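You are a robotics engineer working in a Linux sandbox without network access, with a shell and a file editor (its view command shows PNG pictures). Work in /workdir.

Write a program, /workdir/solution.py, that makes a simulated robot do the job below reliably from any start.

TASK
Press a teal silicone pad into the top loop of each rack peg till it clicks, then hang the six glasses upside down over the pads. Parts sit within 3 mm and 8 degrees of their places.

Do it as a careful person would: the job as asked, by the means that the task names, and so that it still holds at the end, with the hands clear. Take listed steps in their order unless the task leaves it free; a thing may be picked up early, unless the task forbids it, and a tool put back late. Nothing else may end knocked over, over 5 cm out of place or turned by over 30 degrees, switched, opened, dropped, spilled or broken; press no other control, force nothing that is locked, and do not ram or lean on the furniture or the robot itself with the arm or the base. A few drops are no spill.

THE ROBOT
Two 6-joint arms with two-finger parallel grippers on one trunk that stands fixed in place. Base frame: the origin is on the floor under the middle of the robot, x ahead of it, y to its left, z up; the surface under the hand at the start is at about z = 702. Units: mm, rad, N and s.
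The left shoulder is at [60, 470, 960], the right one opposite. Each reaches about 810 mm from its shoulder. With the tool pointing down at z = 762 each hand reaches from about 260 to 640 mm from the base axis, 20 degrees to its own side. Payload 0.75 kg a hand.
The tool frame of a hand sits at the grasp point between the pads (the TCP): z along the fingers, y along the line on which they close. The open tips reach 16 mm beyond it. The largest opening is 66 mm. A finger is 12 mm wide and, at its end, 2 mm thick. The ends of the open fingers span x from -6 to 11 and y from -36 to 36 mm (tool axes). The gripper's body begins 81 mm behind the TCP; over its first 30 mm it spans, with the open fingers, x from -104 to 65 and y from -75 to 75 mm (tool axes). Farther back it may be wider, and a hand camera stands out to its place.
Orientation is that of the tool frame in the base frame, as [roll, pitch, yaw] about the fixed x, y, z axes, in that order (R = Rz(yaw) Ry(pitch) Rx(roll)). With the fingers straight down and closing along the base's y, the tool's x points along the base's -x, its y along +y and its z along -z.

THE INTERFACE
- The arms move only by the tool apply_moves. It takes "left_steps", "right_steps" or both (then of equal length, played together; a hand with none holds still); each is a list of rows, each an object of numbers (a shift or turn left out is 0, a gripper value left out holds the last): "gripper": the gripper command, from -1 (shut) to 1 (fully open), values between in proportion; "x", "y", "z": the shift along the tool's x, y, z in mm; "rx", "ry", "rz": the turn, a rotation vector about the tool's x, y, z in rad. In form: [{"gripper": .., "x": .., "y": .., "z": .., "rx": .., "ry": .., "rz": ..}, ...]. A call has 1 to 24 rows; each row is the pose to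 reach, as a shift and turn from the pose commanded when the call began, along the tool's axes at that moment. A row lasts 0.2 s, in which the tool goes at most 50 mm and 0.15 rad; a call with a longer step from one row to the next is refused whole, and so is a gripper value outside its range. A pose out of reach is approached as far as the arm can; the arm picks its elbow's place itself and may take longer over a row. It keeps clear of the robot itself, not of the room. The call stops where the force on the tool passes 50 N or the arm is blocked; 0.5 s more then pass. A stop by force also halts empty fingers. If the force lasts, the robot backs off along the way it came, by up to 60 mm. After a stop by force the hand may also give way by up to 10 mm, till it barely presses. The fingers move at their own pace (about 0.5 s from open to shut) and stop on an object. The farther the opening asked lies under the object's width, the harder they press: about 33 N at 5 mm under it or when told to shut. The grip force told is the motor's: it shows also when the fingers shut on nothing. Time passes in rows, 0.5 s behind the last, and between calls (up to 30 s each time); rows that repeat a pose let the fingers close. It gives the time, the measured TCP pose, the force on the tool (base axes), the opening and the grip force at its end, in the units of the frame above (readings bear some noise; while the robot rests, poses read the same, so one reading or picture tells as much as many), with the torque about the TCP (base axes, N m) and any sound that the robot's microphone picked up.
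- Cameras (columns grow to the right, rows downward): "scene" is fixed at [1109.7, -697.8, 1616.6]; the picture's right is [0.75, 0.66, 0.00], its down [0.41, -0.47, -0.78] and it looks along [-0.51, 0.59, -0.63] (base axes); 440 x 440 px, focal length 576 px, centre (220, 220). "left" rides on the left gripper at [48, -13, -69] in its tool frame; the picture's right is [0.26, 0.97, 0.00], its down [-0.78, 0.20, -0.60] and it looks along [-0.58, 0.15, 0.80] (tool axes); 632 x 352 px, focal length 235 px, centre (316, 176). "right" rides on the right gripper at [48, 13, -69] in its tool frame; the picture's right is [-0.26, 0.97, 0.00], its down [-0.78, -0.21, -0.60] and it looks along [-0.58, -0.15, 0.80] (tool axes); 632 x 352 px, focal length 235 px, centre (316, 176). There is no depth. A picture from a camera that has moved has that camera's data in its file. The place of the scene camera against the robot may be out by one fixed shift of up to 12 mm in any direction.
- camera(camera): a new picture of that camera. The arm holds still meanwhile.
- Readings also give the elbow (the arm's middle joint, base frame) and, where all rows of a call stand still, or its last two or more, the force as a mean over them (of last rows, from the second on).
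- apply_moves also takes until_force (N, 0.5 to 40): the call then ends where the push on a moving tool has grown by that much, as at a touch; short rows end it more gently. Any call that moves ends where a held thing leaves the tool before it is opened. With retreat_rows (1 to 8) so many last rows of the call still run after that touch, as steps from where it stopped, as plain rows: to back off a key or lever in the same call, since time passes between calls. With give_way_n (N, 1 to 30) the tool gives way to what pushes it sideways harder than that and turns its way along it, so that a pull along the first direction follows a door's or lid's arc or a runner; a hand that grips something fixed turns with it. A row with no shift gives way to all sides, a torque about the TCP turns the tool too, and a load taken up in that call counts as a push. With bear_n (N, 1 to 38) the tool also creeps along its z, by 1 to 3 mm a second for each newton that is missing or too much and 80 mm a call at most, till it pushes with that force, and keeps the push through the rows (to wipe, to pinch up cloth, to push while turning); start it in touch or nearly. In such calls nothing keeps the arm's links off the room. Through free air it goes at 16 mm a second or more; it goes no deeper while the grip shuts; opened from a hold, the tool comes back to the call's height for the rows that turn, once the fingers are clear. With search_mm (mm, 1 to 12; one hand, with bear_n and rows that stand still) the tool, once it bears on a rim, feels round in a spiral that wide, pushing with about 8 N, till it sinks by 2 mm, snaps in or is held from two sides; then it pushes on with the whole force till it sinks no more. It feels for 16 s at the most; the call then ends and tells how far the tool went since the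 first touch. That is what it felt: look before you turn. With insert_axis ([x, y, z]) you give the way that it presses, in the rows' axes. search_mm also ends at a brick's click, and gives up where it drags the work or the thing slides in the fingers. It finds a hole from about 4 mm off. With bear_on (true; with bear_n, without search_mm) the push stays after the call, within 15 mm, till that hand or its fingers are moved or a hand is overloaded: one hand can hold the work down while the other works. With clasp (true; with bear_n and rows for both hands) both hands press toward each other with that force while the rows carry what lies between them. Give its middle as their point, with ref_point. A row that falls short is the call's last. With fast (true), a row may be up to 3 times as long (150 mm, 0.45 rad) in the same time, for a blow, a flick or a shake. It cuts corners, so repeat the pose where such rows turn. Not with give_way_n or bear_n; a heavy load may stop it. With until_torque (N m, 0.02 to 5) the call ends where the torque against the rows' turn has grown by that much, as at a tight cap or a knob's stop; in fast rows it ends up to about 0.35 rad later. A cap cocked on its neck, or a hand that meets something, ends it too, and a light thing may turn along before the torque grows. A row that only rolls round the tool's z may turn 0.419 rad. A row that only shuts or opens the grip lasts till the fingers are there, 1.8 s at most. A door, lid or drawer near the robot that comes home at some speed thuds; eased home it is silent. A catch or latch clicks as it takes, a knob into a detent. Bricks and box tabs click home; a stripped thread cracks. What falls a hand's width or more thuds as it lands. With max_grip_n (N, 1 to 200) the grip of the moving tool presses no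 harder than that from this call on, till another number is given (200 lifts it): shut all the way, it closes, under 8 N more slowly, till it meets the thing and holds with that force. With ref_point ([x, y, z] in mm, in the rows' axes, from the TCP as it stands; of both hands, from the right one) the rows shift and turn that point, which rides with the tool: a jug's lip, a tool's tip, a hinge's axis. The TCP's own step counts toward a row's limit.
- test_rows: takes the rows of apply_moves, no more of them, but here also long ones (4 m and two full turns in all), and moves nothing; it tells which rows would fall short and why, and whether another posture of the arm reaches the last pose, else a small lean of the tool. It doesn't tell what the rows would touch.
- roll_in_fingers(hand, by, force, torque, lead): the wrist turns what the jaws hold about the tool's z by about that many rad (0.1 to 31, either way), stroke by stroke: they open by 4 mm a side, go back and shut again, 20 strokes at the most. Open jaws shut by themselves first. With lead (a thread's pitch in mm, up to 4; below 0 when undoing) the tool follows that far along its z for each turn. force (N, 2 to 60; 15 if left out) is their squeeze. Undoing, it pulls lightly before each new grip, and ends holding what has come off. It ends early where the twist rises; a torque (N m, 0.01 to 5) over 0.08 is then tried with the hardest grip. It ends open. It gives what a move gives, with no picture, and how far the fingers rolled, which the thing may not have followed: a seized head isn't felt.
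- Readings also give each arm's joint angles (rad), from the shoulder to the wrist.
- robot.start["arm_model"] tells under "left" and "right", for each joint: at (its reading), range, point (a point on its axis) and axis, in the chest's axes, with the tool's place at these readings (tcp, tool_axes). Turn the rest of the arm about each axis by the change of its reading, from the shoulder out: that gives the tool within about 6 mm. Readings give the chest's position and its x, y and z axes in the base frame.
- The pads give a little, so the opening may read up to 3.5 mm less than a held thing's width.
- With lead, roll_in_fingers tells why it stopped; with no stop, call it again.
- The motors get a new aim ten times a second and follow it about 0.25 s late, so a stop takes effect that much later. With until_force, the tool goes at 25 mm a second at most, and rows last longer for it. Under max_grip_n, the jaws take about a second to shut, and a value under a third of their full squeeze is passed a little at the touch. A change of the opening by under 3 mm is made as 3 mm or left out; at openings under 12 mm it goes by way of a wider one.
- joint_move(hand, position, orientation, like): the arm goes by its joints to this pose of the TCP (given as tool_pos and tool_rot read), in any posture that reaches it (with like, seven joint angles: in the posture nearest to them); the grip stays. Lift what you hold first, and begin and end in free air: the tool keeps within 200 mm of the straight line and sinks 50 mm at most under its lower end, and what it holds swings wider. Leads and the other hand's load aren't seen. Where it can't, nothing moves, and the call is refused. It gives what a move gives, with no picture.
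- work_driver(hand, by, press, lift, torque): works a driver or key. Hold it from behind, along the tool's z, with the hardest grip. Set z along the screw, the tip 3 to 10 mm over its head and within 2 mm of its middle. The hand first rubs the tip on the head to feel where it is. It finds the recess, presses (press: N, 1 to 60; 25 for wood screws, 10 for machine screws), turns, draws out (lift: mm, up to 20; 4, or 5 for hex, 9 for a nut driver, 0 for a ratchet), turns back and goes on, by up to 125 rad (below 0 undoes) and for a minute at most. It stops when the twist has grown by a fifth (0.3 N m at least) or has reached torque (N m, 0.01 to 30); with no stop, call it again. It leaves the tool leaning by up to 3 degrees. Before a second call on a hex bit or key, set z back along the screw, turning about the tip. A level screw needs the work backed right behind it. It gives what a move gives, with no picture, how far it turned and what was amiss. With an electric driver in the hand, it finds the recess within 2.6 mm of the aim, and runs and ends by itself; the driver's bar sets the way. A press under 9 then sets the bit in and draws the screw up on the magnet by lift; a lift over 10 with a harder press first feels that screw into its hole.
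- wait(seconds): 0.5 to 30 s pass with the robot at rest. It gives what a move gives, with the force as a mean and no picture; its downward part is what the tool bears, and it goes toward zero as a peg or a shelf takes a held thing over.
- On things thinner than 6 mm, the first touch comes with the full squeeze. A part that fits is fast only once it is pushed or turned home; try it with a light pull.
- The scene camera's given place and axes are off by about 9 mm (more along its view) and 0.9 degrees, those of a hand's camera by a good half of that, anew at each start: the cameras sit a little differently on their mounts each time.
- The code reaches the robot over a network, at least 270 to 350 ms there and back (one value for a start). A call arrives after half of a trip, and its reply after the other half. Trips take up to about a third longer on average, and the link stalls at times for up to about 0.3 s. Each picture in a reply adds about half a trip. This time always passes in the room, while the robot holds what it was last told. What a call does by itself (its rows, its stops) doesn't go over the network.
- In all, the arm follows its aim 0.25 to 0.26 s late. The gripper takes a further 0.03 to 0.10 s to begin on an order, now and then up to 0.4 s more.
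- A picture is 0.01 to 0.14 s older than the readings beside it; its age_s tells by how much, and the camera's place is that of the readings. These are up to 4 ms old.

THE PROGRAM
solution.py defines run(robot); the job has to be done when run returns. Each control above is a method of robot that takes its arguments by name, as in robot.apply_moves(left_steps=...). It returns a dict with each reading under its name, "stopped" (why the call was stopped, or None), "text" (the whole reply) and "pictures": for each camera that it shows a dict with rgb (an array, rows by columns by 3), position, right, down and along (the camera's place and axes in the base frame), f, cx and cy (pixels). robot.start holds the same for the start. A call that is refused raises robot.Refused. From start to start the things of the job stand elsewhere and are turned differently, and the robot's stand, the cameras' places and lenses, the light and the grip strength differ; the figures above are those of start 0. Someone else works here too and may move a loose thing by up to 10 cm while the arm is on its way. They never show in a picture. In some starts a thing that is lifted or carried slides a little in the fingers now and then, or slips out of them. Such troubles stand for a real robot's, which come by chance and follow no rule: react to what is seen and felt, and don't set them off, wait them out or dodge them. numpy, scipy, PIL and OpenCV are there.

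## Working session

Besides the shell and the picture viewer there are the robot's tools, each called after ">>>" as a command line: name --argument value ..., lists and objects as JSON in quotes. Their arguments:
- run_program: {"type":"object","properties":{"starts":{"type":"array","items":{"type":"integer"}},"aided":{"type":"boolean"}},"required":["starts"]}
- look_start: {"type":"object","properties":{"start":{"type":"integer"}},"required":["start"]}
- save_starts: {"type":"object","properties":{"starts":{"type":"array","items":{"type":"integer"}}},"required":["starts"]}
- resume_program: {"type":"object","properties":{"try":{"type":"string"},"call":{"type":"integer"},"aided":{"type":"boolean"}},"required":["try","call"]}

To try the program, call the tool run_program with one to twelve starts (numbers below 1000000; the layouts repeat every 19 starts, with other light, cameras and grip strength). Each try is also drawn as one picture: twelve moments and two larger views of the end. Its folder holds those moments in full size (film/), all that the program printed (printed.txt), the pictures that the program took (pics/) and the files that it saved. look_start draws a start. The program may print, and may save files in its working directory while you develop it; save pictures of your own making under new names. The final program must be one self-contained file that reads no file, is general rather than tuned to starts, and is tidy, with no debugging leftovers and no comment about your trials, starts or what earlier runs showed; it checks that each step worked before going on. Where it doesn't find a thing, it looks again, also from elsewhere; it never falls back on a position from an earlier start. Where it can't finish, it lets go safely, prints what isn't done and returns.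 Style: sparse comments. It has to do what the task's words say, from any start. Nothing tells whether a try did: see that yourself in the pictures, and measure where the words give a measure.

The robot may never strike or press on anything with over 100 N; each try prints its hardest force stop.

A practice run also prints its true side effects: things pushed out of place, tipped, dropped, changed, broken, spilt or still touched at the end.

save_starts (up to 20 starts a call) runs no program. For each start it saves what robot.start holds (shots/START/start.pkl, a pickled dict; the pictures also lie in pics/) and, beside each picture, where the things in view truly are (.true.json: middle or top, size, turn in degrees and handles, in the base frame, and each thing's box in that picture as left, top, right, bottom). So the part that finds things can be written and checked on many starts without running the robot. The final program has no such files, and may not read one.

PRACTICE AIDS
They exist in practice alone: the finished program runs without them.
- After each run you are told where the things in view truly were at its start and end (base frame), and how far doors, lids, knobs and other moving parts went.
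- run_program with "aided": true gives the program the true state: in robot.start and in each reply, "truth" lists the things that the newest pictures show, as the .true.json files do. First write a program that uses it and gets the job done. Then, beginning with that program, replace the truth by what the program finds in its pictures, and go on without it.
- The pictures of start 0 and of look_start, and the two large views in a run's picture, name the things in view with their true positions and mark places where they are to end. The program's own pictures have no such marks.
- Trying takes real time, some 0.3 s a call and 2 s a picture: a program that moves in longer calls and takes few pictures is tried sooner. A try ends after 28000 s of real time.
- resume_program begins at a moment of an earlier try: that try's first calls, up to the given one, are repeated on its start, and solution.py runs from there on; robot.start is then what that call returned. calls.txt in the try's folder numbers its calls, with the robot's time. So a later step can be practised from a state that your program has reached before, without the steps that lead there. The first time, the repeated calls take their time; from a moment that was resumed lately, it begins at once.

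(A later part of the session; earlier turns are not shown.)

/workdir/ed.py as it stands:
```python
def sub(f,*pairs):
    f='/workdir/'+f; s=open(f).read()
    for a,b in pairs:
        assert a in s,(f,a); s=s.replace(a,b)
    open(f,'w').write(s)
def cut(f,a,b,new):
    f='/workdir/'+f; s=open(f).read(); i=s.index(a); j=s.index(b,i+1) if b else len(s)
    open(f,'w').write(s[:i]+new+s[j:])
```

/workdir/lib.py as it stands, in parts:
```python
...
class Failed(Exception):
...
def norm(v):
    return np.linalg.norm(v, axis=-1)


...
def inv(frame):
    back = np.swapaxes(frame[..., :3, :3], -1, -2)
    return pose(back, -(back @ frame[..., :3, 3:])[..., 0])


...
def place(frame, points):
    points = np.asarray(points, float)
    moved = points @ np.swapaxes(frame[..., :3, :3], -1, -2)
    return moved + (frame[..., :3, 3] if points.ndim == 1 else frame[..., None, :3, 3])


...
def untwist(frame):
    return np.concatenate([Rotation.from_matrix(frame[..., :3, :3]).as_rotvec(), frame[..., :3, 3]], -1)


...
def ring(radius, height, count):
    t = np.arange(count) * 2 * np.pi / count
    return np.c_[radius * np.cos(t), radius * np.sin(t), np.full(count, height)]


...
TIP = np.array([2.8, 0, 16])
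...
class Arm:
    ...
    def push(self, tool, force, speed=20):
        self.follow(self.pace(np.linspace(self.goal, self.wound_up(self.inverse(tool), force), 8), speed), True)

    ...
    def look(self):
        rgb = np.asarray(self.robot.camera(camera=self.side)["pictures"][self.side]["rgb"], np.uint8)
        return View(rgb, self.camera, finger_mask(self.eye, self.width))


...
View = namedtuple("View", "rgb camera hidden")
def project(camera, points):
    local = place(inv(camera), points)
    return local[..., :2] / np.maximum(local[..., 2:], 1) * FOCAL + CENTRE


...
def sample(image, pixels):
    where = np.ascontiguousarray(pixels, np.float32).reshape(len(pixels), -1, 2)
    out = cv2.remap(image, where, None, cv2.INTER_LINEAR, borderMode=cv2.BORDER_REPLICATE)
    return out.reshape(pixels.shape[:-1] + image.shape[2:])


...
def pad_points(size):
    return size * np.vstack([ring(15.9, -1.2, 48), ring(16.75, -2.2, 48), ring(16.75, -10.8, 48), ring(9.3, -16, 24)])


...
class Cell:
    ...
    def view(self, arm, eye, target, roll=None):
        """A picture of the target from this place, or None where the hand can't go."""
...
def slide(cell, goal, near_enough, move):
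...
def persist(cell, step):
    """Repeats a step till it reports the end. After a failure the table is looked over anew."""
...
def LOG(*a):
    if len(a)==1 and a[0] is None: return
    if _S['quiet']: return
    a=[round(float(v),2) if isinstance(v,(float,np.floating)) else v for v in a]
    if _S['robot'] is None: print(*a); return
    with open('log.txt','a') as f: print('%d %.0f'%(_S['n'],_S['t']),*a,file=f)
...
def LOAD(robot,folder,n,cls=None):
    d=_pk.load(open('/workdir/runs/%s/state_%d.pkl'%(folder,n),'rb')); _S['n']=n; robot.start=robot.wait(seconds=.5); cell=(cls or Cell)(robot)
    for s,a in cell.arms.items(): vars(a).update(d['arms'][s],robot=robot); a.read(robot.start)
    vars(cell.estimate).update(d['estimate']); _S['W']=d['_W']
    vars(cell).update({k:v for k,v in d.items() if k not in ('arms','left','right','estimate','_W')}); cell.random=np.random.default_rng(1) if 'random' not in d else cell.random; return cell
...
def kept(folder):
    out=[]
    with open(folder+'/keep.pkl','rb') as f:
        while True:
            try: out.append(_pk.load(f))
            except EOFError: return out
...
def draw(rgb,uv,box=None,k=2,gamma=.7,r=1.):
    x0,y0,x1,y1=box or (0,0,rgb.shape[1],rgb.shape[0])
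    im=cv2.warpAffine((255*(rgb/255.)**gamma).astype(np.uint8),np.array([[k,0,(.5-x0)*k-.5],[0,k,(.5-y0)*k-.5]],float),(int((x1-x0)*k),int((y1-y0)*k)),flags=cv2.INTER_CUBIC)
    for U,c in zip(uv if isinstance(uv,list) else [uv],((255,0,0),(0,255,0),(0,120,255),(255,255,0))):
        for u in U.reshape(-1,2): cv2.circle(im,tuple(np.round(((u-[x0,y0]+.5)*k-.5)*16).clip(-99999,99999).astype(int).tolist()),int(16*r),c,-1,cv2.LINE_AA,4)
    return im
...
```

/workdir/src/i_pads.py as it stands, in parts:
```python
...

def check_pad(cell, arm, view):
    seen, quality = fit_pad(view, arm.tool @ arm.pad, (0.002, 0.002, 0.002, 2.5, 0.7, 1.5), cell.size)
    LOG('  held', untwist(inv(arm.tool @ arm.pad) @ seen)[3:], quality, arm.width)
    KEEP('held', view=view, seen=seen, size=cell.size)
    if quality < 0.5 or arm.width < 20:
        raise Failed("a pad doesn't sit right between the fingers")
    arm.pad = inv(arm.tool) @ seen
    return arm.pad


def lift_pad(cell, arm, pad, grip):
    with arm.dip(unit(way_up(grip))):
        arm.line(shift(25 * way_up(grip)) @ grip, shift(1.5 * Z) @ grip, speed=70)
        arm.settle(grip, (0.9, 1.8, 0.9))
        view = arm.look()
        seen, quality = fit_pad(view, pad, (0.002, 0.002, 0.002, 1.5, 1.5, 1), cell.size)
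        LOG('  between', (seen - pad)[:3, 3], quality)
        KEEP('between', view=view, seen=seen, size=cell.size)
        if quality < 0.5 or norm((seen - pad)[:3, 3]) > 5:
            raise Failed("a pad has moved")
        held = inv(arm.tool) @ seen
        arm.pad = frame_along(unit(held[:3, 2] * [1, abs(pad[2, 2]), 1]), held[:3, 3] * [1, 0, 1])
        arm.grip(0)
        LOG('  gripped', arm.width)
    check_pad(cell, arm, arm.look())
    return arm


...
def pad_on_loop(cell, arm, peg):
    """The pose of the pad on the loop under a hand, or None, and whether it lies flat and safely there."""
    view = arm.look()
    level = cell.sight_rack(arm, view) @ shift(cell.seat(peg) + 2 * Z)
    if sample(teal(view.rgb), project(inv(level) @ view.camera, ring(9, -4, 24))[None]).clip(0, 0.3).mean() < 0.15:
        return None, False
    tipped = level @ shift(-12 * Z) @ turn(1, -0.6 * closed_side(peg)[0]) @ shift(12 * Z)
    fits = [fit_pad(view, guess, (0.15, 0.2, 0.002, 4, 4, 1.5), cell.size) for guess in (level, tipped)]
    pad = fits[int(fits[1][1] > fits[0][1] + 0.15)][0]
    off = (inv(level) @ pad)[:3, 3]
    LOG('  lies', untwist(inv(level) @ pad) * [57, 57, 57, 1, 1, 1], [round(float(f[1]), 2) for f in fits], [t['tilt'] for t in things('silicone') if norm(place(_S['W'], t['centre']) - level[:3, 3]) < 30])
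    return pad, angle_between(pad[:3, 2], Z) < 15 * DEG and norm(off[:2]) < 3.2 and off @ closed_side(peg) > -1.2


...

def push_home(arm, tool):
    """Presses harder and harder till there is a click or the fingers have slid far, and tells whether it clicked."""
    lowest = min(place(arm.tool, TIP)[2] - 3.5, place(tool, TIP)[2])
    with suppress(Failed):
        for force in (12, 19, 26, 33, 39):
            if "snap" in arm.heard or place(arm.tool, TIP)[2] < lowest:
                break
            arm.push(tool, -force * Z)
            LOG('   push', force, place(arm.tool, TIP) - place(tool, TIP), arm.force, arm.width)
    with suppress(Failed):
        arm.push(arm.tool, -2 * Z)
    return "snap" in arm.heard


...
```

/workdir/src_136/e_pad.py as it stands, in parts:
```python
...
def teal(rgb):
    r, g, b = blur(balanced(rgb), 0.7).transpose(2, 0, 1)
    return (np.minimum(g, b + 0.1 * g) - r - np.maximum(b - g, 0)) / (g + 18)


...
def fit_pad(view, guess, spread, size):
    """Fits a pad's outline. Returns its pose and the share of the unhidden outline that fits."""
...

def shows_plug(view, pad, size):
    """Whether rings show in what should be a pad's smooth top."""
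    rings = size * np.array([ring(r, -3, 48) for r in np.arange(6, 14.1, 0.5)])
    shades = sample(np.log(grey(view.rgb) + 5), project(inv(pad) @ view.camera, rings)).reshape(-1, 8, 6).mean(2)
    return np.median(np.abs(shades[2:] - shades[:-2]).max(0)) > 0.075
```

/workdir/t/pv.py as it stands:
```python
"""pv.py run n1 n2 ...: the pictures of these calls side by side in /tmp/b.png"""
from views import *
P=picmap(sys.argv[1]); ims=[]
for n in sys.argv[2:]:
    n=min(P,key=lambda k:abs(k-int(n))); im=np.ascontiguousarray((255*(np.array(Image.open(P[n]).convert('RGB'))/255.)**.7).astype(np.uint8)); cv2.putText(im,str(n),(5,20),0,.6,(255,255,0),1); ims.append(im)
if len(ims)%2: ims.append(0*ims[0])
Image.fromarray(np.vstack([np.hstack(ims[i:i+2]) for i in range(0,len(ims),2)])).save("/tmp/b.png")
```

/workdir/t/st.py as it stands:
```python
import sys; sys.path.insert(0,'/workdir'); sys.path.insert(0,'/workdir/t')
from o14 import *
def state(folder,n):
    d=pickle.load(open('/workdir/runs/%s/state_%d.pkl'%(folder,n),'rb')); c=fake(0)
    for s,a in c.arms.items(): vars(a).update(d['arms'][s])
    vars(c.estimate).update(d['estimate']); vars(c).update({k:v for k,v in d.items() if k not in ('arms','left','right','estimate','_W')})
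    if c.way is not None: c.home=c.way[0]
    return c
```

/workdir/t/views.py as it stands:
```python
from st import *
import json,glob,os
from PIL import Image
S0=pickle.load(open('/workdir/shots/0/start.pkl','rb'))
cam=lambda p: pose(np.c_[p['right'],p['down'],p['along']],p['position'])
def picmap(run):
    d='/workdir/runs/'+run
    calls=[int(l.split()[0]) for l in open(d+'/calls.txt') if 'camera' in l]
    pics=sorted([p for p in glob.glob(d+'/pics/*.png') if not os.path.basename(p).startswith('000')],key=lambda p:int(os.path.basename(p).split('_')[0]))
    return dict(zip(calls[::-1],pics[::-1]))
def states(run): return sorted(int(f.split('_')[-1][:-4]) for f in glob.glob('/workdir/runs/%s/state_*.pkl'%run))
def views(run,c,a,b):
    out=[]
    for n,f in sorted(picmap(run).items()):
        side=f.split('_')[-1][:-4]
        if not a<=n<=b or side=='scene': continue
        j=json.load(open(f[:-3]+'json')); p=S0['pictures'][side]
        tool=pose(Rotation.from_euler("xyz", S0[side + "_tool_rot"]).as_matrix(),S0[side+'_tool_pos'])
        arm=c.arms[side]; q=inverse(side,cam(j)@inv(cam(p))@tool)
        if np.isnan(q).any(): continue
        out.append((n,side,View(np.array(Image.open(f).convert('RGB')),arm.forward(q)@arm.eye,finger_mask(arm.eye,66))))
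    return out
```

```bash
cd /workdir && ./L 144_start121 | awk '($1>=196 && $1<=250) || ($1>=290 && $1<=345) || ($1>=510 && $1<=575)' | cut -c1-170;  ./L 144_start142 | awk '($1>=265 && $1<=280)' | cut -c1-170; ./L 137_start127 | awk '($1>=285 && $1<=296)' | cut -c1-170; cd t; python pv.py 144_start121 209 303 529 531 534 572
```

```text
197 440 held [-0. -0.09 0.04] 0.91 31.8
202 449 touch [1.47 0.85 6.4 ]
203 451 push 5 [0.9 0.32 2.97] [-1.3 -0.5 7.8] 32.5
204 454 push 12 [0.35 0.11 2.86] [-2.7 -1.5 12.6] 32.5
205 456 push 19 [0.61 0.45 2.49] [5.3 3.2 20.6] 32.5
206 459 push 26 [-0.24 -0.18 0.37] [2.9 1.7 23.7] 32.5
207 461 push 33 [-10.14 -7.1 -20.89] [4.5 5. 15.8] 30.2
209 464 lies [-0.85 -2.31 0. -0.02 -13.19 6.06] [0.95, 0.42] [0]
210 468 FAILED a pad sits askew on its loop
210 468 aside [269. -392. 712.18] lean 14.58
218 487 find [20, 42, 210, 208]
218 487 true glass rack [412.0, -207.0, 810.0] est-true [0.99 -0.13 -0.73] tilt 0 yaw -122.0
247 549 survey 12 pads [[542.0, -319.0], [550.0, -386.0], [258.0, -326.0], [260.0, -399.0], [259.0, -74.0], [260.0, -5.0]] glasses [[614.0, 132.0], [653.0, 250.0], [384.0
292 639 held [-0.2 -0.04 0.08] 0.97 31.8
296 646 touch [0.94 0.97 5.65]
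297 649 push 5 [0.34 0.56 3.25] [-4.3 -2.1 9.4] 32.5
298 651 push 12 [0.57 0.78 3.06] [1.8 0.8 16.4] 32.5
299 653 push 19 [0.33 0.68 2.86] [-4.1 -1.2 21.4] 32.5
300 656 push 26 [0.22 0.48 1.16] [4.6 2.8 25.9] 32.5
301 658 push 33 [-9.59 -5.97 -21.03] [5.1 3.2 13.1] 28.2
303 660 lies [7.63 6.39 -0. 2.26 4.4 8.05] [0.77, 0.83] [3]
304 664 FAILED a pad sits askew on its loop
304 664 aside [258. -7. 712.27] lean 0.19
312 685 find [34, 226, 227, 27]
312 685 true glass rack [399.0, -215.0, 810.0] est-true [1.09 -0.12 -0.47] tilt 0 yaw -125.0
337 735 survey 12 pads [[550.0, -385.0], [262.0, -399.0], [258.0, -326.0], [219.0, -10.0], [259.0, -73.0]] glasses [[614.0, 132.0], [653.0, 250.0], [536.0, 235.0], [384.0
342 748 pad right [259.8 -73.29 712.18] [0.57 -0.28 0. ] 0.92 lean 0.0 
511 1086 held [-0.16 0.08 0.19] 0.97 31.8
519 1099 settle 8 [-0.83 -0.39 -0.47]
520 1101 touch [-0.81 -0.26 3.43]
521 1103 push 5 [-0.32 0.38 2.42] [3.2 3. 11.7] 32.5
522 1105 push 12 [-0.42 0.29 2.33] [-1. -0.4 15.9] 32.5
523 1107 push 19 [-0.31 0.3 2.22] [-0.8 -0.6 22.2] 32.5
524 1109 push 26 [-0.74 -0.14 0.13] [-1.7 -0.3 26.3] 32.5
525 1112 ! None snap
525 1112 push 33 [-0.76 -0.17 -2.46] [4.3 4.9 29.5] 32.5
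530 1124 pad right [292.83 -443.36 713.52] [1.83 -7.36 0.77] 1.0 lean 15.0 [0.34 -0.94 -0. ]
532 1129 pad right [293.04 -442.46 713.38] [0.21 0.9 -0.14] 0.69 lean 41.0 [0.32 -0.95 -0. ]
534 1133 between [-1.84 0.83 -6.71] 0.54
535 1136 FAILED a pad has moved
537 1140 find [38, 179, 181, 43]
537 1140 true glass rack [403.0, -214.0, 810.0] est-true [0.6 0.5 0.02] tilt 0 yaw -125.0
562 1188 survey 12 pads [[291.0, -441.0]] glasses [[614.0, 132.0], [653.0, 250.0], [384.0, 208.0], [534.0, 234.0], [478.0, 442.0], [677.0, 386.0]]
567 1201 pad right [293.09 -443.21 713.44] [1.95 -2.6 0.79] 1.0 lean 15.0 [0.34 -0.94 -0. ]
569 1206 pad right [293. -442.7 713.28] [-0.09 0.51 -0.15] 0.64 lean 41.0 [0.33 -0.94 -0. ]
572 1210 between [-1.82 1.49 -7.72] 0.46
573 1214 FAILED a pad has moved
575 1218 find [30, 161, 164, 49]
575 1218 true glass rack [403.0, -214.0, 810.0] est-true [0.02 0.54 -0.08] tilt 0 yaw -125.0
265 566 ! None snap
265 566 push 26 [1.49 -0.83 1.65] [-1.7 -0.6 27. ] 32.5
270 579 pad right [259.17 -73.26 728.12] [0.35 -0.21 -0.06] 1.0 lean 0.0 
276 588 between [0. 0. -0.] 0.0
277 591 FAILED a pad has moved
279 596 find [21, 152, 151, 34]
279 596 true glass rack [398.0, -236.0, 826.0] est-true [-0.72 -0.18 0.12] tilt 0 yaw -138.0
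287 652 lies [0.07 1.33 0. 0.13 -0.15 1.84]
289 656 pad right [342.76 -439.56 723.04] [0.21 -0.62 -0.1 ] 0.96 lean 0.0 
293 662 between [-0. -0. 0.] 0.0
294 666 FAILED a pad has moved
```

View /tmp/b.png

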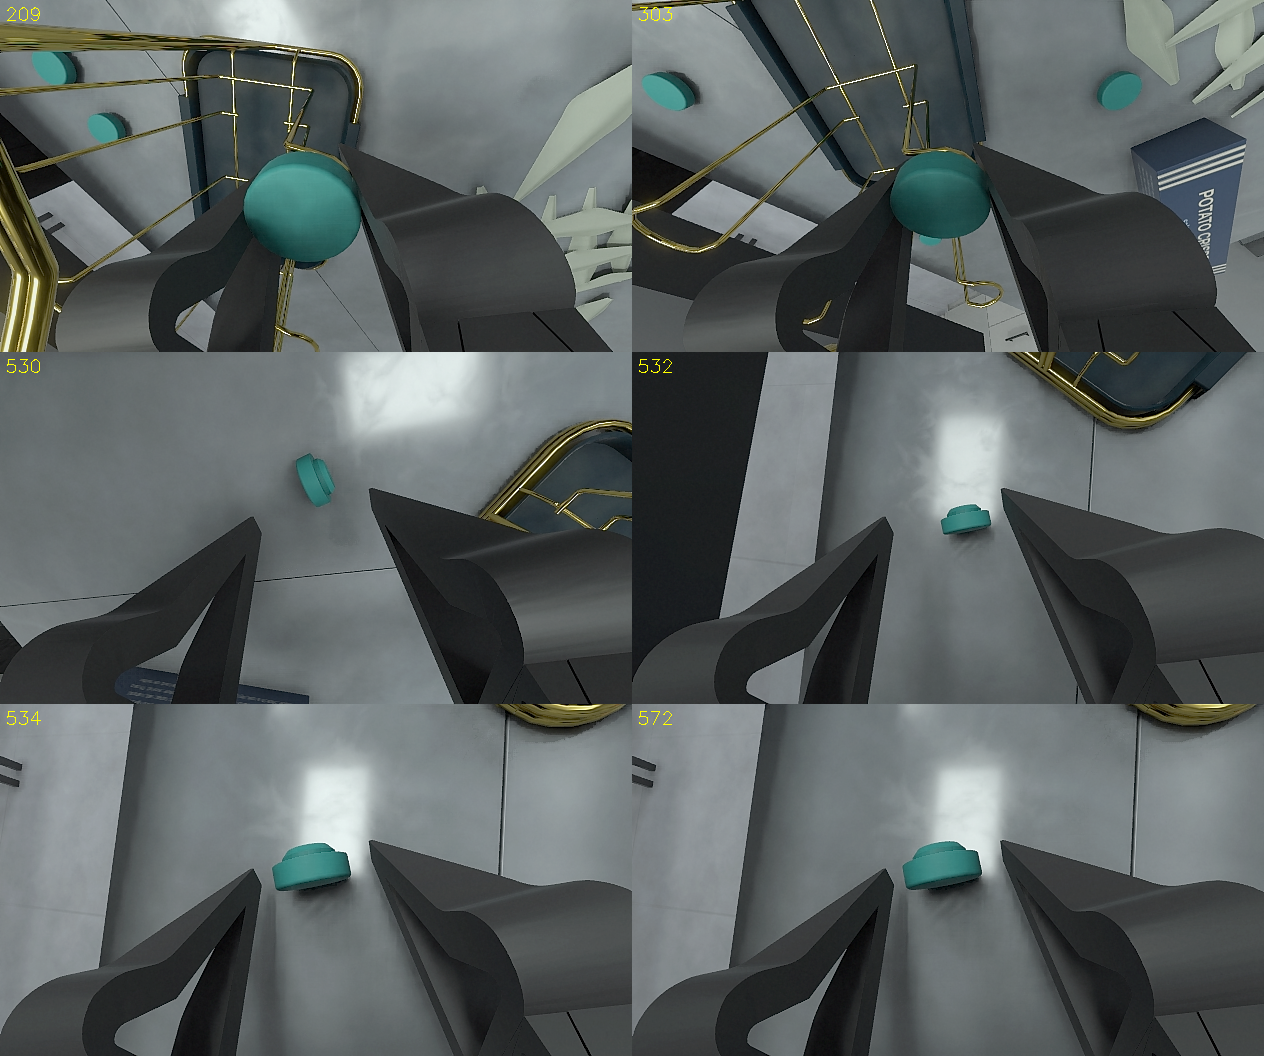

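```bash
cd /workdir/t && cat > o90.py <<'E'
from views import *
K={k['n']:k for k in kept('/workdir/runs/144_start121')}
ims=[]
for n,m in ((530,530),(532,532),(534,532),(572,569)):
    k=K[n]; v=View(*k['view']); P=pad_points(k['size'])
    u=project(v.camera,place(k['seen'],P)); c=u.mean(0).astype(int)
    ims.append(draw(v.rgb,[u,project(v.camera,place(K[m]['seen'],P))][:1+(n!=m)],(c[0]-55,c[1]-40,c[0]+55,c[1]+40),5))
Image.fromarray(np.vstack([np.hstack(ims[:2]),np.hstack(ims[2:])])).save('/tmp/b.png')
E
python o90.py
```

```text
(no output)
```

View /tmp/b.png

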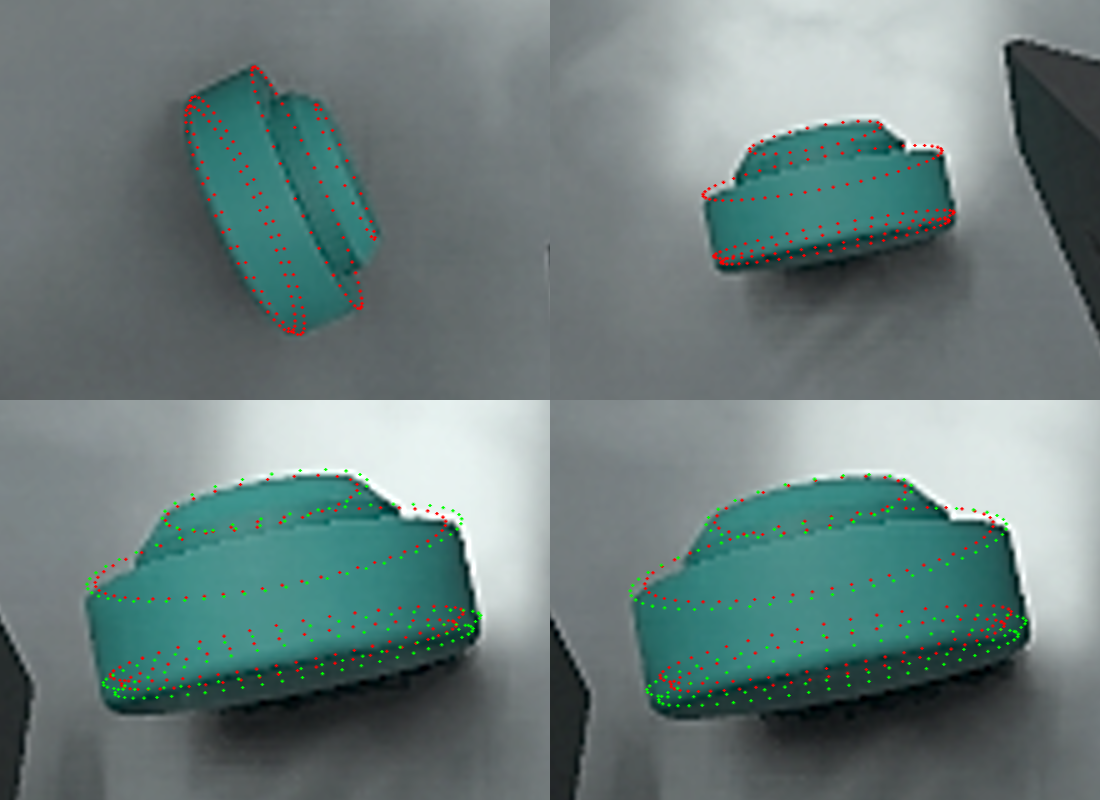

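```bash
cd /workdir && python - <<'E'
from ed import *
sub('src/e_pad.py',('def shows_plug','''def teal_share(view, points):
    return (sample(teal(view.rgb), project(view.camera, points)[None]) > 0.15).mean()


def confirm_pad(view, guess, spread, size):
    """A pad's pose about where it is expected, or None. In deep shade its colour has to do for its outline."""
    seen, quality = fit_pad(view, guess, (0.002, 0.002, 0.002, *spread), size)
    LOG('  confirm', untwist(inv(guess) @ seen)[3:], quality)
    if quality > (0.5 if norm((seen - guess)[:3, 3]) < 4 else 0.75):
        return seen
    return guess if teal_share(view, place(guess, size * ring(12, -6, 24))) > 0.85 else None


def shows_plug'''))
cut('src/i_pads.py','def check_pad','def lift_pad','''def check_pad(cell, arm, view):
    seen = confirm_pad(view, arm.tool @ arm.pad, (2.5, 0.7, 1.5), cell.size)
    if seen is None or arm.width < 20:
        raise Failed("a pad doesn't sit right between the fingers")
    arm.pad = inv(arm.tool) @ seen
    return arm.pad


''')
cut('src/i_pads.py','        view = arm.look()\n        seen, quality = fit_pad(view, pad, (0.002','            raise Failed("a pad has moved")','''        seen = confirm_pad(arm.look(), pad, (1.5, 1.5, 1), cell.size)
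        if seen is None or norm((seen - pad)[:3, 3]) > 5:
''')
cut('src/i_pads.py','def push_home','    with suppress(Failed):\n        arm.push(arm.tool, -2','''def push_home(arm, tool):
    """Presses harder and harder till there is a click or the fingers begin to slide. Tells whether it clicked."""
    heights = []
    with suppress(Failed):
        for force in (12, 18, 23, 28, 33, 39):
            if "snap" in arm.heard or arm.pad is not None and heights and heights[-1] < heights[0] - 1.3:
                break
            arm.push(tool, -force * Z)
            heights.append(place(arm.tool, TIP)[2])
            LOG('   push', force, place(arm.tool, TIP) - place(tool, TIP), arm.force, arm.width)
''')
sub('src/i_pads.py',("    if sample(teal(view.rgb), project(inv(level) @ view.camera, ring(9, -4, 24))[None]).clip(0, 0.3).mean() < 0.15:","    if teal_share(view, place(level, ring(9, -4, 24))) < 0.5:"))
E
cat > t/e57.py <<'E'
def _run(robot):
    cell=LOAD(robot,'144_start121',527); persist(cell,fit_next_pad)
E
ls runs/144_start121 | grep state_5; python build.py t/e57.py
```

```text
state_528.pkl
state_535.pkl
state_573.pkl
```

```bash
cd /workdir && cat src/j_slide.py src/l_fallen.py
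```

```text
# ---- Sliding the rack by an end of its handle

BAR = np.array([0, -90.0, 198])
BASE = grid([-78, 78], [-122, 0, 122], [0])
NEAR, FAR = turn(2, [0, np.pi])
TRAIL = 220.0
HAUL_REACH, SWING_REACH = 680.0, 708.0


def dragged(rack, *legs):
    """Poses that the rack passes while its handle is led along straight legs; it trails as a cart does."""
    bar, heading, poses = place(rack, BAR), heading_of(rack[:3, 1]), []
    for stop, count in legs:
        share, back = np.linspace(0, 1, count)[bool(poses):, None], heading_of(bar - stop)
        headings = back + 2 * np.arctan(np.tan((heading - back) / 2) * np.exp(-share * norm(stop - bar) / TRAIL))
        poses.append(pose(turn(2, headings - np.pi / 2), bar + share[..., None] * (stop - bar)) @ shift(-BAR))
        bar, heading = stop, headings[-1]
    return np.swapaxes(np.concatenate(poses), 0, 1)


def plan_slide(cell):
    """A way that brings all pegs within the right arm's reach, over the part of the table next to the robot."""
    rack, shoulder = cell.home, SHOULDER["right"]
    inward, onward, reach, bearing = grid([0, 20, 50, 100], [25, 50], [325, 345, 365], np.arange(30, 61, 3) * DEG).T
    via = place(rack, BAR - np.outer(inward, X) - np.outer(onward, Y))
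    goal = np.c_[shoulder[0] + reach * np.cos(bearing), shoulder[1] + reach * np.sin(bearing), via[:, 2]]
    ways = dragged(rack, (via, 4), (goal, 13))
    base = place(ways, BASE).reshape(len(ways), -1, 3)
    before = place(inv(rack), base)
    wrists = place(ways[:, -1], LOOPS * [2.1, 1.3, 1]) - shoulder
    cost = norm(wrists[..., :2]).max(1) + 0.1 * (inward + onward) + 3 * np.maximum(255 - base[..., 0].min(1), 0)
    cost += 3 * np.maximum(np.minimum(before[..., 0] + 100, -180 - before[..., 1]), 0).max(1)
    for spot in cell.glasses:
        cost += 25 * in_the_way(np.swapaxes(ways, 0, 1), spot, 60)
    return ways[np.argmin(cost)]


def apart(racks, rack):
    step = inv(rack) @ racks
    return np.maximum(norm(step[..., :2, 3]), 95 * np.abs(heading_of(step[..., :3, 0])))


def choose_hold(cell, arm, end, ahead, lifting):
    """A hold on this end of the handle, and how many of the poses ahead the arm can follow with it. For lifting,
    the hand leans to the side, which brings a finger under the handle."""
    roll, lean, flip = grid(np.arange(-45, 46, 5), np.arange(-10, 51, 10), [90, -90]).T * DEG
    bar, points = place(end, cell.size * BAR), cell.obstacles(arm)
    holds = shift(bar) @ turn(1, roll) @ turn(0, np.pi + MIRROR[arm.side] * lean) @ turn(2, flip) @ shift(-Z)
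    tools, points = cell.rack @ holds, points[norm(points - place(cell.rack, bar)) > 36]
    beyond = shift(8 * Z + 18 * arm.outward(place(ahead[-1], bar)) if lifting else 0 * Z) @ ahead[:, None] @ holds
    ease = np.minimum(arm.leeway(beyond), arm.leeway(beyond @ shift(-45 * Z)))
    stretch = nearest(place(ahead, bar), SHOULDER[arm.side])[:, None]
    bearable = stretch < max(stretch[0] + 5, SWING_REACH if end is NEAR else HAUL_REACH)
    runs = np.cumprod((ease > 0.1) & bearable, 0).sum(0)
    room = np.minimum(cell.room(arm, tools, 20, points=points), cell.room(arm, tools @ shift(-45 * Z), 20))
    cost = 8 * lean - 8 * runs + (-60 * np.minimum(np.abs(roll), 0.6) if lifting else 15 * np.abs(roll))
    best = cell.choose(arm, tools, np.where(runs > 1, room, -np.inf), cost + 4 * np.clip(10 - room, 0, 10), least=6)
    if best is None:
        raise Failed("the rack's handle is out of reach")
    LOG('  hold', arm.side, bar[1], roll[best] / DEG, lean[best] / DEG, flip[best] / DEG, room[best], runs[best], len(ahead), stretch[[0, runs[best] - 1], 0])
    return holds[best], runs[best]


@contextmanager
def holding(cell, arm, end, ahead, lifting=False):
    """Holds an end of the handle meanwhile. Gives the tool's poses for those of the rack, as far as the arm gets."""
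    hold, count = choose_hold(cell, arm, end, ahead, lifting)
    cell.travel(arm, cell.rack @ hold @ shift(-45 * Z), width=20)
    grip = cell.sight_rack(arm, arm.look()) @ hold
    try:
        for back in (22, 0):
            arm.line(grip @ shift(-back * Z), speed=40)
            arm.settle(grip @ shift(-back * Z), (3, 1.2, 2))
        if not 2 < arm.grip(0) < 12:
            raise Failed("the rack's handle wasn't gripped")
        yield ahead[:count] @ hold
    finally:
        cell.estimate.put(arm.tool @ inv(hold))
        cell.estimate.loosen(10)
        arm.relax()
        arm.release(20)
        arm.line(arm.tool @ shift(-45 * Z), speed=60)


def draw_near(cell):
    """Leads the rack on along its way or, if it has swung off that, its far end back."""
    gaps = apart(cell.way, cell.rack)
    end, ahead = NEAR, cell.way[min(np.argmin(gaps), len(gaps) - 2):]
    if gaps[-1] < 100 and angle_between(ahead[0, :3, 0], cell.rack[:3, 0]) > 22 * DEG:
        end, ahead = FAR, led_to(cell.rack, FAR, place(ahead[0] @ FAR, BAR))
    with holding(cell, cell.right, end, ahead) as tools:
        for part in np.array_split(tools, -(-len(tools) // 3)) + [tools[-1:]] * 2:
            cell.right.drag(part, 45)


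def led_to(rack, end, spot):
    """Poses that the rack passes while this end of its handle goes straight to a spot."""
    return dragged(rack @ end, (spot[None], 3 + int(nearest(place(rack @ end, BAR), spot) / 12)))[0] @ end


def next_haul(cell):
    """The arm, the end and the poses that come next on the way home: the right arm takes the far end as far as it
    can, the left one takes it on, and the near end is swung after it. Each arm moves away from its shoulder."""
    rack, left, right = cell.rack, SHOULDER["left"], SHOULDER["right"]
    near, far = (place(cell.home @ end, BAR + 10 * Y) - 17 * X for end in (NEAR, FAR))
    swing = led_to(rack, NEAR, near)
    if nearest(place(rack @ FAR, BAR), far) < 45 and apart(cell.home, swing[-1]) < 32:
        return cell.right, NEAR, swing
    if nearest(place(rack @ FAR, BAR), right) > HAUL_REACH - 65:
        return cell.left, FAR, led_to(rack, FAR, far)
    aside = max(nearest(far, right) - HAUL_REACH, 0) * unit((left - far) * [1, 1, 0])
    return cell.right, FAR, led_to(rack, FAR, far + aside)


def haul_home(cell):
    """The leading end is raised, since a rack that scrapes along on all its feet judders, and its glasses wander."""
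    arm, end, ahead = next_haul(cell)
    with holding(cell, arm, end, ahead, lifting=True) as tools:
        tools = tools @ inv(tools[0]) @ arm.tool
        try:
            arm.push(tools[0], (4 + 1.6 * len(cell.hung)) * Z, speed=10)
            for tool in [*tools[::2], tools[-1]]:
                arm.heave(shift(9 * Z) @ tool)
        finally:
            raised = (arm.tool - tools[0])[2, 3]
            down = -Z - (arm.tool @ inv(tools[0]) @ ahead[0] @ end)[:3, 1]
            arm.push(shift(raised * down) @ arm.tool, np.zeros(3), speed=8)
            LOG('  down', raised, (arm.tool - tools[0])[2, 3], (arm.tool - tools[-1])[:2, 3])


def slide(cell, goal, near_enough, move):
    for allowed in near_enough + np.array([0, 0, 0, 0, 4, 8]):
        cell.seek_rack()
        LOG('slide: off', apart(goal, cell.rack), cell.rack[:2, 3], heading_of(cell.rack[:3, 0]) / DEG)
        LOG(OFFS()) if cell.hung else 0
        if apart(goal, cell.rack) < allowed:
            return True
        move(cell)
    raise Failed("the rack doesn't slide to its place")


def bring_rack(cell, failures):
    return slide(cell, cell.way[-1], 15 + 8 * failures, draw_near)


def return_rack(cell, failures):
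    empty_hands(cell)
    return cell.way is None or slide(cell, cell.home, 36 + 2 * failures, haul_home)


def clear_way(cell, failures):
    """Sets aside one thing that lies in the rack's way. Tells whether the way is clear."""
    for look_again in (True, False):
        cell.way = plan_slide(cell)
        pads = [i for i, spot in enumerate(cell.pads) if not pad_can_stay(cell.way, spot)]
        glasses = [i for i, spot in enumerate(cell.glasses) if in_the_way(cell.way, spot, 60)]
        LOG('in the way', pads, glasses)
        pads.sort(key=lambda i: norm(cell.pads[i] - SHOULDER["right"]))
        jobs = [(take_glass, i) for i in glasses] + [(take_pad, i) for i in pads]
        if jobs:
            take, index = jobs[failures % len(jobs)]
            set_aside(cell, take(cell, index))
            return False
        if look_again:
            cell.survey()
    return True
# ---- Glasses that have slipped and fallen

def plan_raising(cell, glass):
    """An arm and its tool poses: down before a lying glass's mouth, in over its wall, and up with it till it stands."""
    spot, share = np.r_[place(glass, GLASS_HEIGHT / 2 * Z)[:2], cell.table + 4], np.linspace(0, 1, 7)[:, None]
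    rising = tipped_glass(spot, heading_of(glass[:3, 2]) + share * SPINS[9::9], LYING * (1 - share), cell.size)
    coming = np.array([shift(110 * Z) @ glass @ shift(29 * Z), glass @ shift(29 * Z), glass])
    stages, grips = np.vstack([np.broadcast_to(coming[:, None], rising[:3].shape), rising]), rim_grips(cell, 0 * Z)[0]
    tools = (stages[:, :, None] @ grips[place(glass @ grips, TIP)[:, 2] > cell.table + 22]).reshape(10, -1, 4, 4)
    for arm in (cell.left, cell.right):
        steady = (np.abs(np.diff(arm.inverse(tools), axis=0)) < 0.9).all((0, 2))
        ways = tools[:, steady & (arm.leeway(tools).min(0) > 0.1)]
        room = np.min([cell.room(arm, stage, 30) for stage in ways], 0)
        if (room > 6).any():
            merit = np.minimum(room, 25) - 15 * ways[:, :, 2, 2].max(0) - 2 * np.ptp(arm.inverse(ways), 0).sum(1)
            return arm, ways[:, np.argmax(np.where(room > 6, merit, -np.inf))]
    return None


def raise_glass(cell, arm, tools):
    LOG('raise', arm.side, angle_between(tools[:, :3, 2], -Z) / DEG)
    cell.travel(arm, tools[0], width=30)
    with arm.dip():
        with suppress(Failed):
            arm.line(*tools[1:3], speed=45)
            if arm.grip(0) > 1.2:
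                arm.line(*tools[3:], speed=60)
                arm.lower(shift(-2 * Z) @ tools[-1])
            else:
                arm.line(tools[1], speed=45)
        LOG('  raised', arm.width)
        arm.release(30)


def pull_glass(cell, glass):
    """Draws a lying glass along foot first, with the open fingers set astride it."""
    flip, lean = grid([0, np.pi], np.arange(-45, 46, 15) * DEG).T
    top, pull = shift(place(glass, 20 * Z) + 22 * Z), shift(glass[:3, 2] * [-90, -90, 0])
    tools = top @ turn(2, heading_of(glass[:3, 2]) + flip) @ turn(1, np.pi + lean) @ shift(-TIP)
    for arm in (cell.left, cell.right):
        room = np.min([cell.room(arm, move @ tools, 60) for move in (shift(60 * Z), np.eye(4), pull)], 0)
        best = cell.choose(arm, tools, room, 100 * np.abs(lean))
        if best is not None and off_rack(cell.rack, (pull @ glass)[:3, 3]) > 30:
            LOG('pull', arm.side, lean[best] / DEG)
            cell.travel(arm, shift(60 * Z) @ tools[best], width=55 * cell.size)
            with arm.dip():
                arm.line(shift(8 * Z) @ tools[best], speed=50)
                arm.lower(shift(4 * Z) @ tools[best])
                return arm.line(pull @ shift(-3 * Z) @ arm.forward(arm.goal), speed=30, loaded=True)
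    raise Failed("a glass lies where no hand can get at it")


def take_upturned_glass(cell, glass):
    """Takes a glass with the right hand, or else brings it within that hand's reach with the left one."""
    for arm in (cell.right, cell.left):
        tools = glass @ turn(2, SPINS) @ inv(FIRM_HOLD)
        tool = cell.choose_low(arm, tools, OPEN, 100 * (arm.leeway(shift(100 * Z) @ tools) < 0.1))
        if tool is not None and arm.leeway(shift(100 * Z) @ tool) > 0.1:
            cell.travel(arm, shift(100 * Z) @ tool, width=OPEN)
            with arm.dip():
                grip_foot(arm, find_foot(cell, arm, tool @ FIRM_HOLD), FIRM_HOLD)
            return None if arm is cell.right else set_aside(cell, arm)
    raise Failed("a glass stands where no hand can get at it")


def retrieve_glass(cell, glass):
    """Takes a glass that is upside down; stands one up that lies on its side, or else draws it into the open."""
    if glass[2, 2] < -0.5:
        take_upturned_glass(cell, glass)
    elif plan := plan_raising(cell, glass):
        raise_glass(cell, *plan)
    else:
        pull_glass(cell, glass)
```

```bash
cd /workdir && sed -i 's/527/528/' t/e57.py && python build.py t/e57.py && sed -n '/^def check_pad/,/^def take_pad/p' src/i_pads.py
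```

```text
def check_pad(cell, arm, view):
    seen = confirm_pad(view, arm.tool @ arm.pad, (2.5, 0.7, 1.5), cell.size)
    if seen is None or arm.width < 20:
        raise Failed("a pad doesn't sit right between the fingers")
    arm.pad = inv(arm.tool) @ seen
    return arm.pad


def lift_pad(cell, arm, pad, grip):
    with arm.dip(unit(way_up(grip))):
        arm.line(shift(25 * way_up(grip)) @ grip, shift(1.5 * Z) @ grip, speed=70)
        arm.settle(grip, (0.9, 1.8, 0.9))
        seen = confirm_pad(arm.look(), pad, (1.5, 1.5, 1), cell.size)
        if seen is None or norm((seen - pad)[:3, 3]) > 5:
            raise Failed("a pad has moved")
        held = inv(arm.tool) @ seen
        arm.pad = frame_along(unit(held[:3, 2] * [1, abs(pad[2, 2]), 1]), held[:3, 3] * [1, 0, 1])
        arm.grip(0)
        LOG('  gripped', arm.width)
    check_pad(cell, arm, arm.look())
    return arm


def take_pad(cell, index):
```

>>> resume_program --try "144_start121" --call 528 --aided true

```text
start 121: the program ran to its end; ended at 1264 s after 74 calls; force stops 0; side effects: drip tray was pushed out of place; picture: runs/145_start121/film.png
truly, at the start (base frame, mm): embossed glass middle [473.0, 445.0, 747.0], turned 47.0 degrees; embossed glass middle [676.0, 390.0, 747.0], turned -178.0 degrees; embossed glass middle [382.0, 210.0, 747.0], turned 95.0 degrees; embossed glass middle [612.0, 133.0, 747.0], turned 13.0 degrees; embossed glass middle [651.0, 253.0, 747.0], turned 76.0 degrees; embossed glass middle [533.0, 236.0, 747.0], turned 7.0 degrees; silicone pad middle [541.0, -317.0, 703.0], turned 0.0 degrees; silicone pad middle [436.0, -158.0, 703.0], turned 127.0 degrees; silicone pad middle [285.0, -168.0, 703.0], turned -75.0 degrees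; silicone pad middle [459.0, -297.0, 703.0], turned -115.0 degrees; silicone pad middle [443.0, -237.0, 703.0], turned -88.0 degrees; silicone pad middle [550.0, -384.0, 703.0], turned -99.0 degrees; glass rack middle [578.0, -60.0, 810.0], turned -83.0 degrees; drip tray middle [578.0, -60.0, 703.0], turned -83.0 degrees
truly, at the end (base frame, mm): embossed glass middle [473.0, 445.0, 747.0], turned 47.0 degrees; embossed glass middle [676.0, 390.0, 747.0], turned -178.0 degrees; embossed glass middle [382.0, 210.0, 747.0], turned 95.0 degrees; embossed glass middle [612.0, 133.0, 747.0], turned 13.0 degrees; embossed glass middle [651.0, 253.0, 747.0], turned 76.0 degrees; embossed glass middle [533.0, 236.0, 747.0], turned 7.0 degrees; silicone pad middle [285.0, -266.0, 865.0], turned -39.0 degrees; silicone pad middle [391.0, -110.0, 865.0], turned 145.0 degrees; silicone pad middle [337.0, -189.0, 865.0], turned 11.0 degrees; silicone pad middle [443.0, -261.0, 865.0], turned -38.0 degrees; silicone pad middle [497.0, -182.0, 865.0], turned -169.0 degrees; silicone pad middle [391.0, -338.0, 865.0], turned -93.0 degrees; glass rack middle [395.0, -218.0, 810.0], turned -124.0 degrees; drip tray middle [395.0, -218.0, 703.0], turned -124.0 degrees; folded paper middle [591.0, -360.0, 701.0], its own corners [[587.0, -297.0, 708.0], [589.0, -423.0, 695.0], [596.0, -423.0, 695.0], [592.0, -297.0, 708.0]], 100% lying open
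truly, parts that move: tea box flap turns from 0 (shut) to 160 (open) degrees: 119.5 at the start, 119.5 to 119.5 on the way, 119.5 at the end
```

```bash
cd /workdir; ./L 145 | cut -c1-130; cat build.py
```

```text
/workdir/runs/145_start121
531 1125 pad right [292.94 -443.14 713.52] [1.94 -7.14 0.77] 1.0 lean 15.0 [0.34 -0.94 -0. ]
533 1131 pad right [293.02 -442.85 713.39] [0.08 0.29 -0.13] 0.67 lean 41.0 [0.33 -0.95 -0. ]
535 1134 confirm [7.05 -1.01 -1.94] 0.5
536 1136 gripped 31.8
538 1139 confirm [-4.02 0.43 1.09] 1.0
538 1139 aside [258. -51. 712.74] lean 49.0
547 1167 pad right [257.93 -44.95 712.69] [-0.07 6.05 -0.06] 0.88 lean 0.0 
551 1173 confirm [-1.04 0.13 0.55] 1.0
552 1175 gripped 31.8
554 1178 confirm [0.15 -0.06 -0.28] 1.0
554 1178 press 5 44 145.0 [7.15] 0.73
557 1185 confirm [-0.39 0.18 0.63] 0.97
562 1194 touch [1.93 -0.43 4.93]
563 1196 push 5 [2.71 -0.12 4.13] [-1. 0.3 15.2] 32.5
565 1198 confirm [0.06 0.04 0.14] 0.94
570 1207 touch [-0.38 1.53 5.92]
571 1209 push 5 [0.87 2.36 5.49] [-2.8 -2.7 14.4] 32.5
573 1211 confirm [0.17 -0.18 -0.43] 0.97
576 1217 touch [-1.14 -0.39 4.76]
577 1219 push 5 [-1.01 -0.23 4.53] [0.2 0.9 15.2] 32.5
578 1221 push 12 [0.73 0.81 4.42] [-0.4 -0.5 20.2] 32.5
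579 1223 push 18 [0.84 0.92 4.32] [-0.8 0.3 25. ] 32.5
580 1225 push 23 [0.61 0.74 2.64] [-1.1 0.8 24.9] 32.5
582 1227 lies [1.15 0.03 0. -0.48 0.57 2.06] [1.0, 0.97] [0]
584 1230 lies [1.12 -0.65 -0. -0.45 0.44 2.1 ] [1.0, 1.0] [0]
587 1235 lies [1.76 -1. 0. -0.84 0.04 2.07] [0.98, 0.98] [0]
587 1235 press 5 14 145.0 [11.94] 0.76
595 1248 touch [0.74 -0.05 3.74]
596 1251 push 5 [0.85 -0.16 2.94] [-2.6 -4. 14.4] 14.5
597 1253 push 12 [0.97 -0.15 2.84] [1.2 -1.1 20.5] 14.5
598 1254 push 18 [0.85 -0.16 2.74] [-0.7 -2.2 22.7] 14.5
599 1256 ! None snap
599 1256 push 23 [0.66 -0.19 2.13] [-0.7 -1.6 27.8] 14.5
"""build.py [test.py]: joins src/*.py (and a test) into solution.py; 'final' strips the LOG lines"""
import glob,sys,re
final='final' in sys.argv
parts=[open(f).read().rstrip('\n') for f in sorted(glob.glob('/workdir/src/*.py'))]
txt='\n\n\n'.join(parts)+'\n'
if final:
    txt=''.join(l for l in txt.splitlines(True) if not re.match(r'\s*(LOG|KEEP|TRUE|SAVE|CHECK|FINAL)\(',l))
else:
    txt+='\n\n'+open('/workdir/debug.py').read()
    open('/workdir/lib.py','w').write(txt)
    for a in sys.argv[1:]: txt+='\n\n'+open(a).read()
open('/workdir/solution.py','w').write(txt)
compile(txt,'solution.py','exec')
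import ast,builtins,dis,types
code=compile(txt,'s','exec'); G={}; exec(code,G)
def walk(c):
    for i in dis.get_instructions(c):
        if i.opname=='LOAD_GLOBAL' and i.argval not in G and not hasattr(builtins,i.argval): print('UNDEFINED',i.argval,'in',c.co_name)
    for k in c.co_consts:
        if isinstance(k,types.CodeType): walk(k)
walk(code)
src=''.join(l for l in '\n'.join(parts).splitlines(True) if not re.match(r'\s*(LOG|KEEP|TRUE|SAVE|CHECK|FINAL)\(',l))
for n in set(re.findall(r'def (\w+)',src))|set(re.findall(r'\b[A-Z][A-Z_]+\b',src)):
    if len(re.findall(r'\b%s\b'%n,src))<2 and n!='run' and 'cv2.'+n not in src: print('UNUSED',n)
attrs=set(re.findall(r'\b(?:cell|arm|self|left|right|estimate)\.(\w+)',src))
for a in attrs:
    if not re.search(r'def %s\b|self\.%s\b[^\n(]*=|    %s = '%(a,a,a),src): print('ATTR?',a)
```

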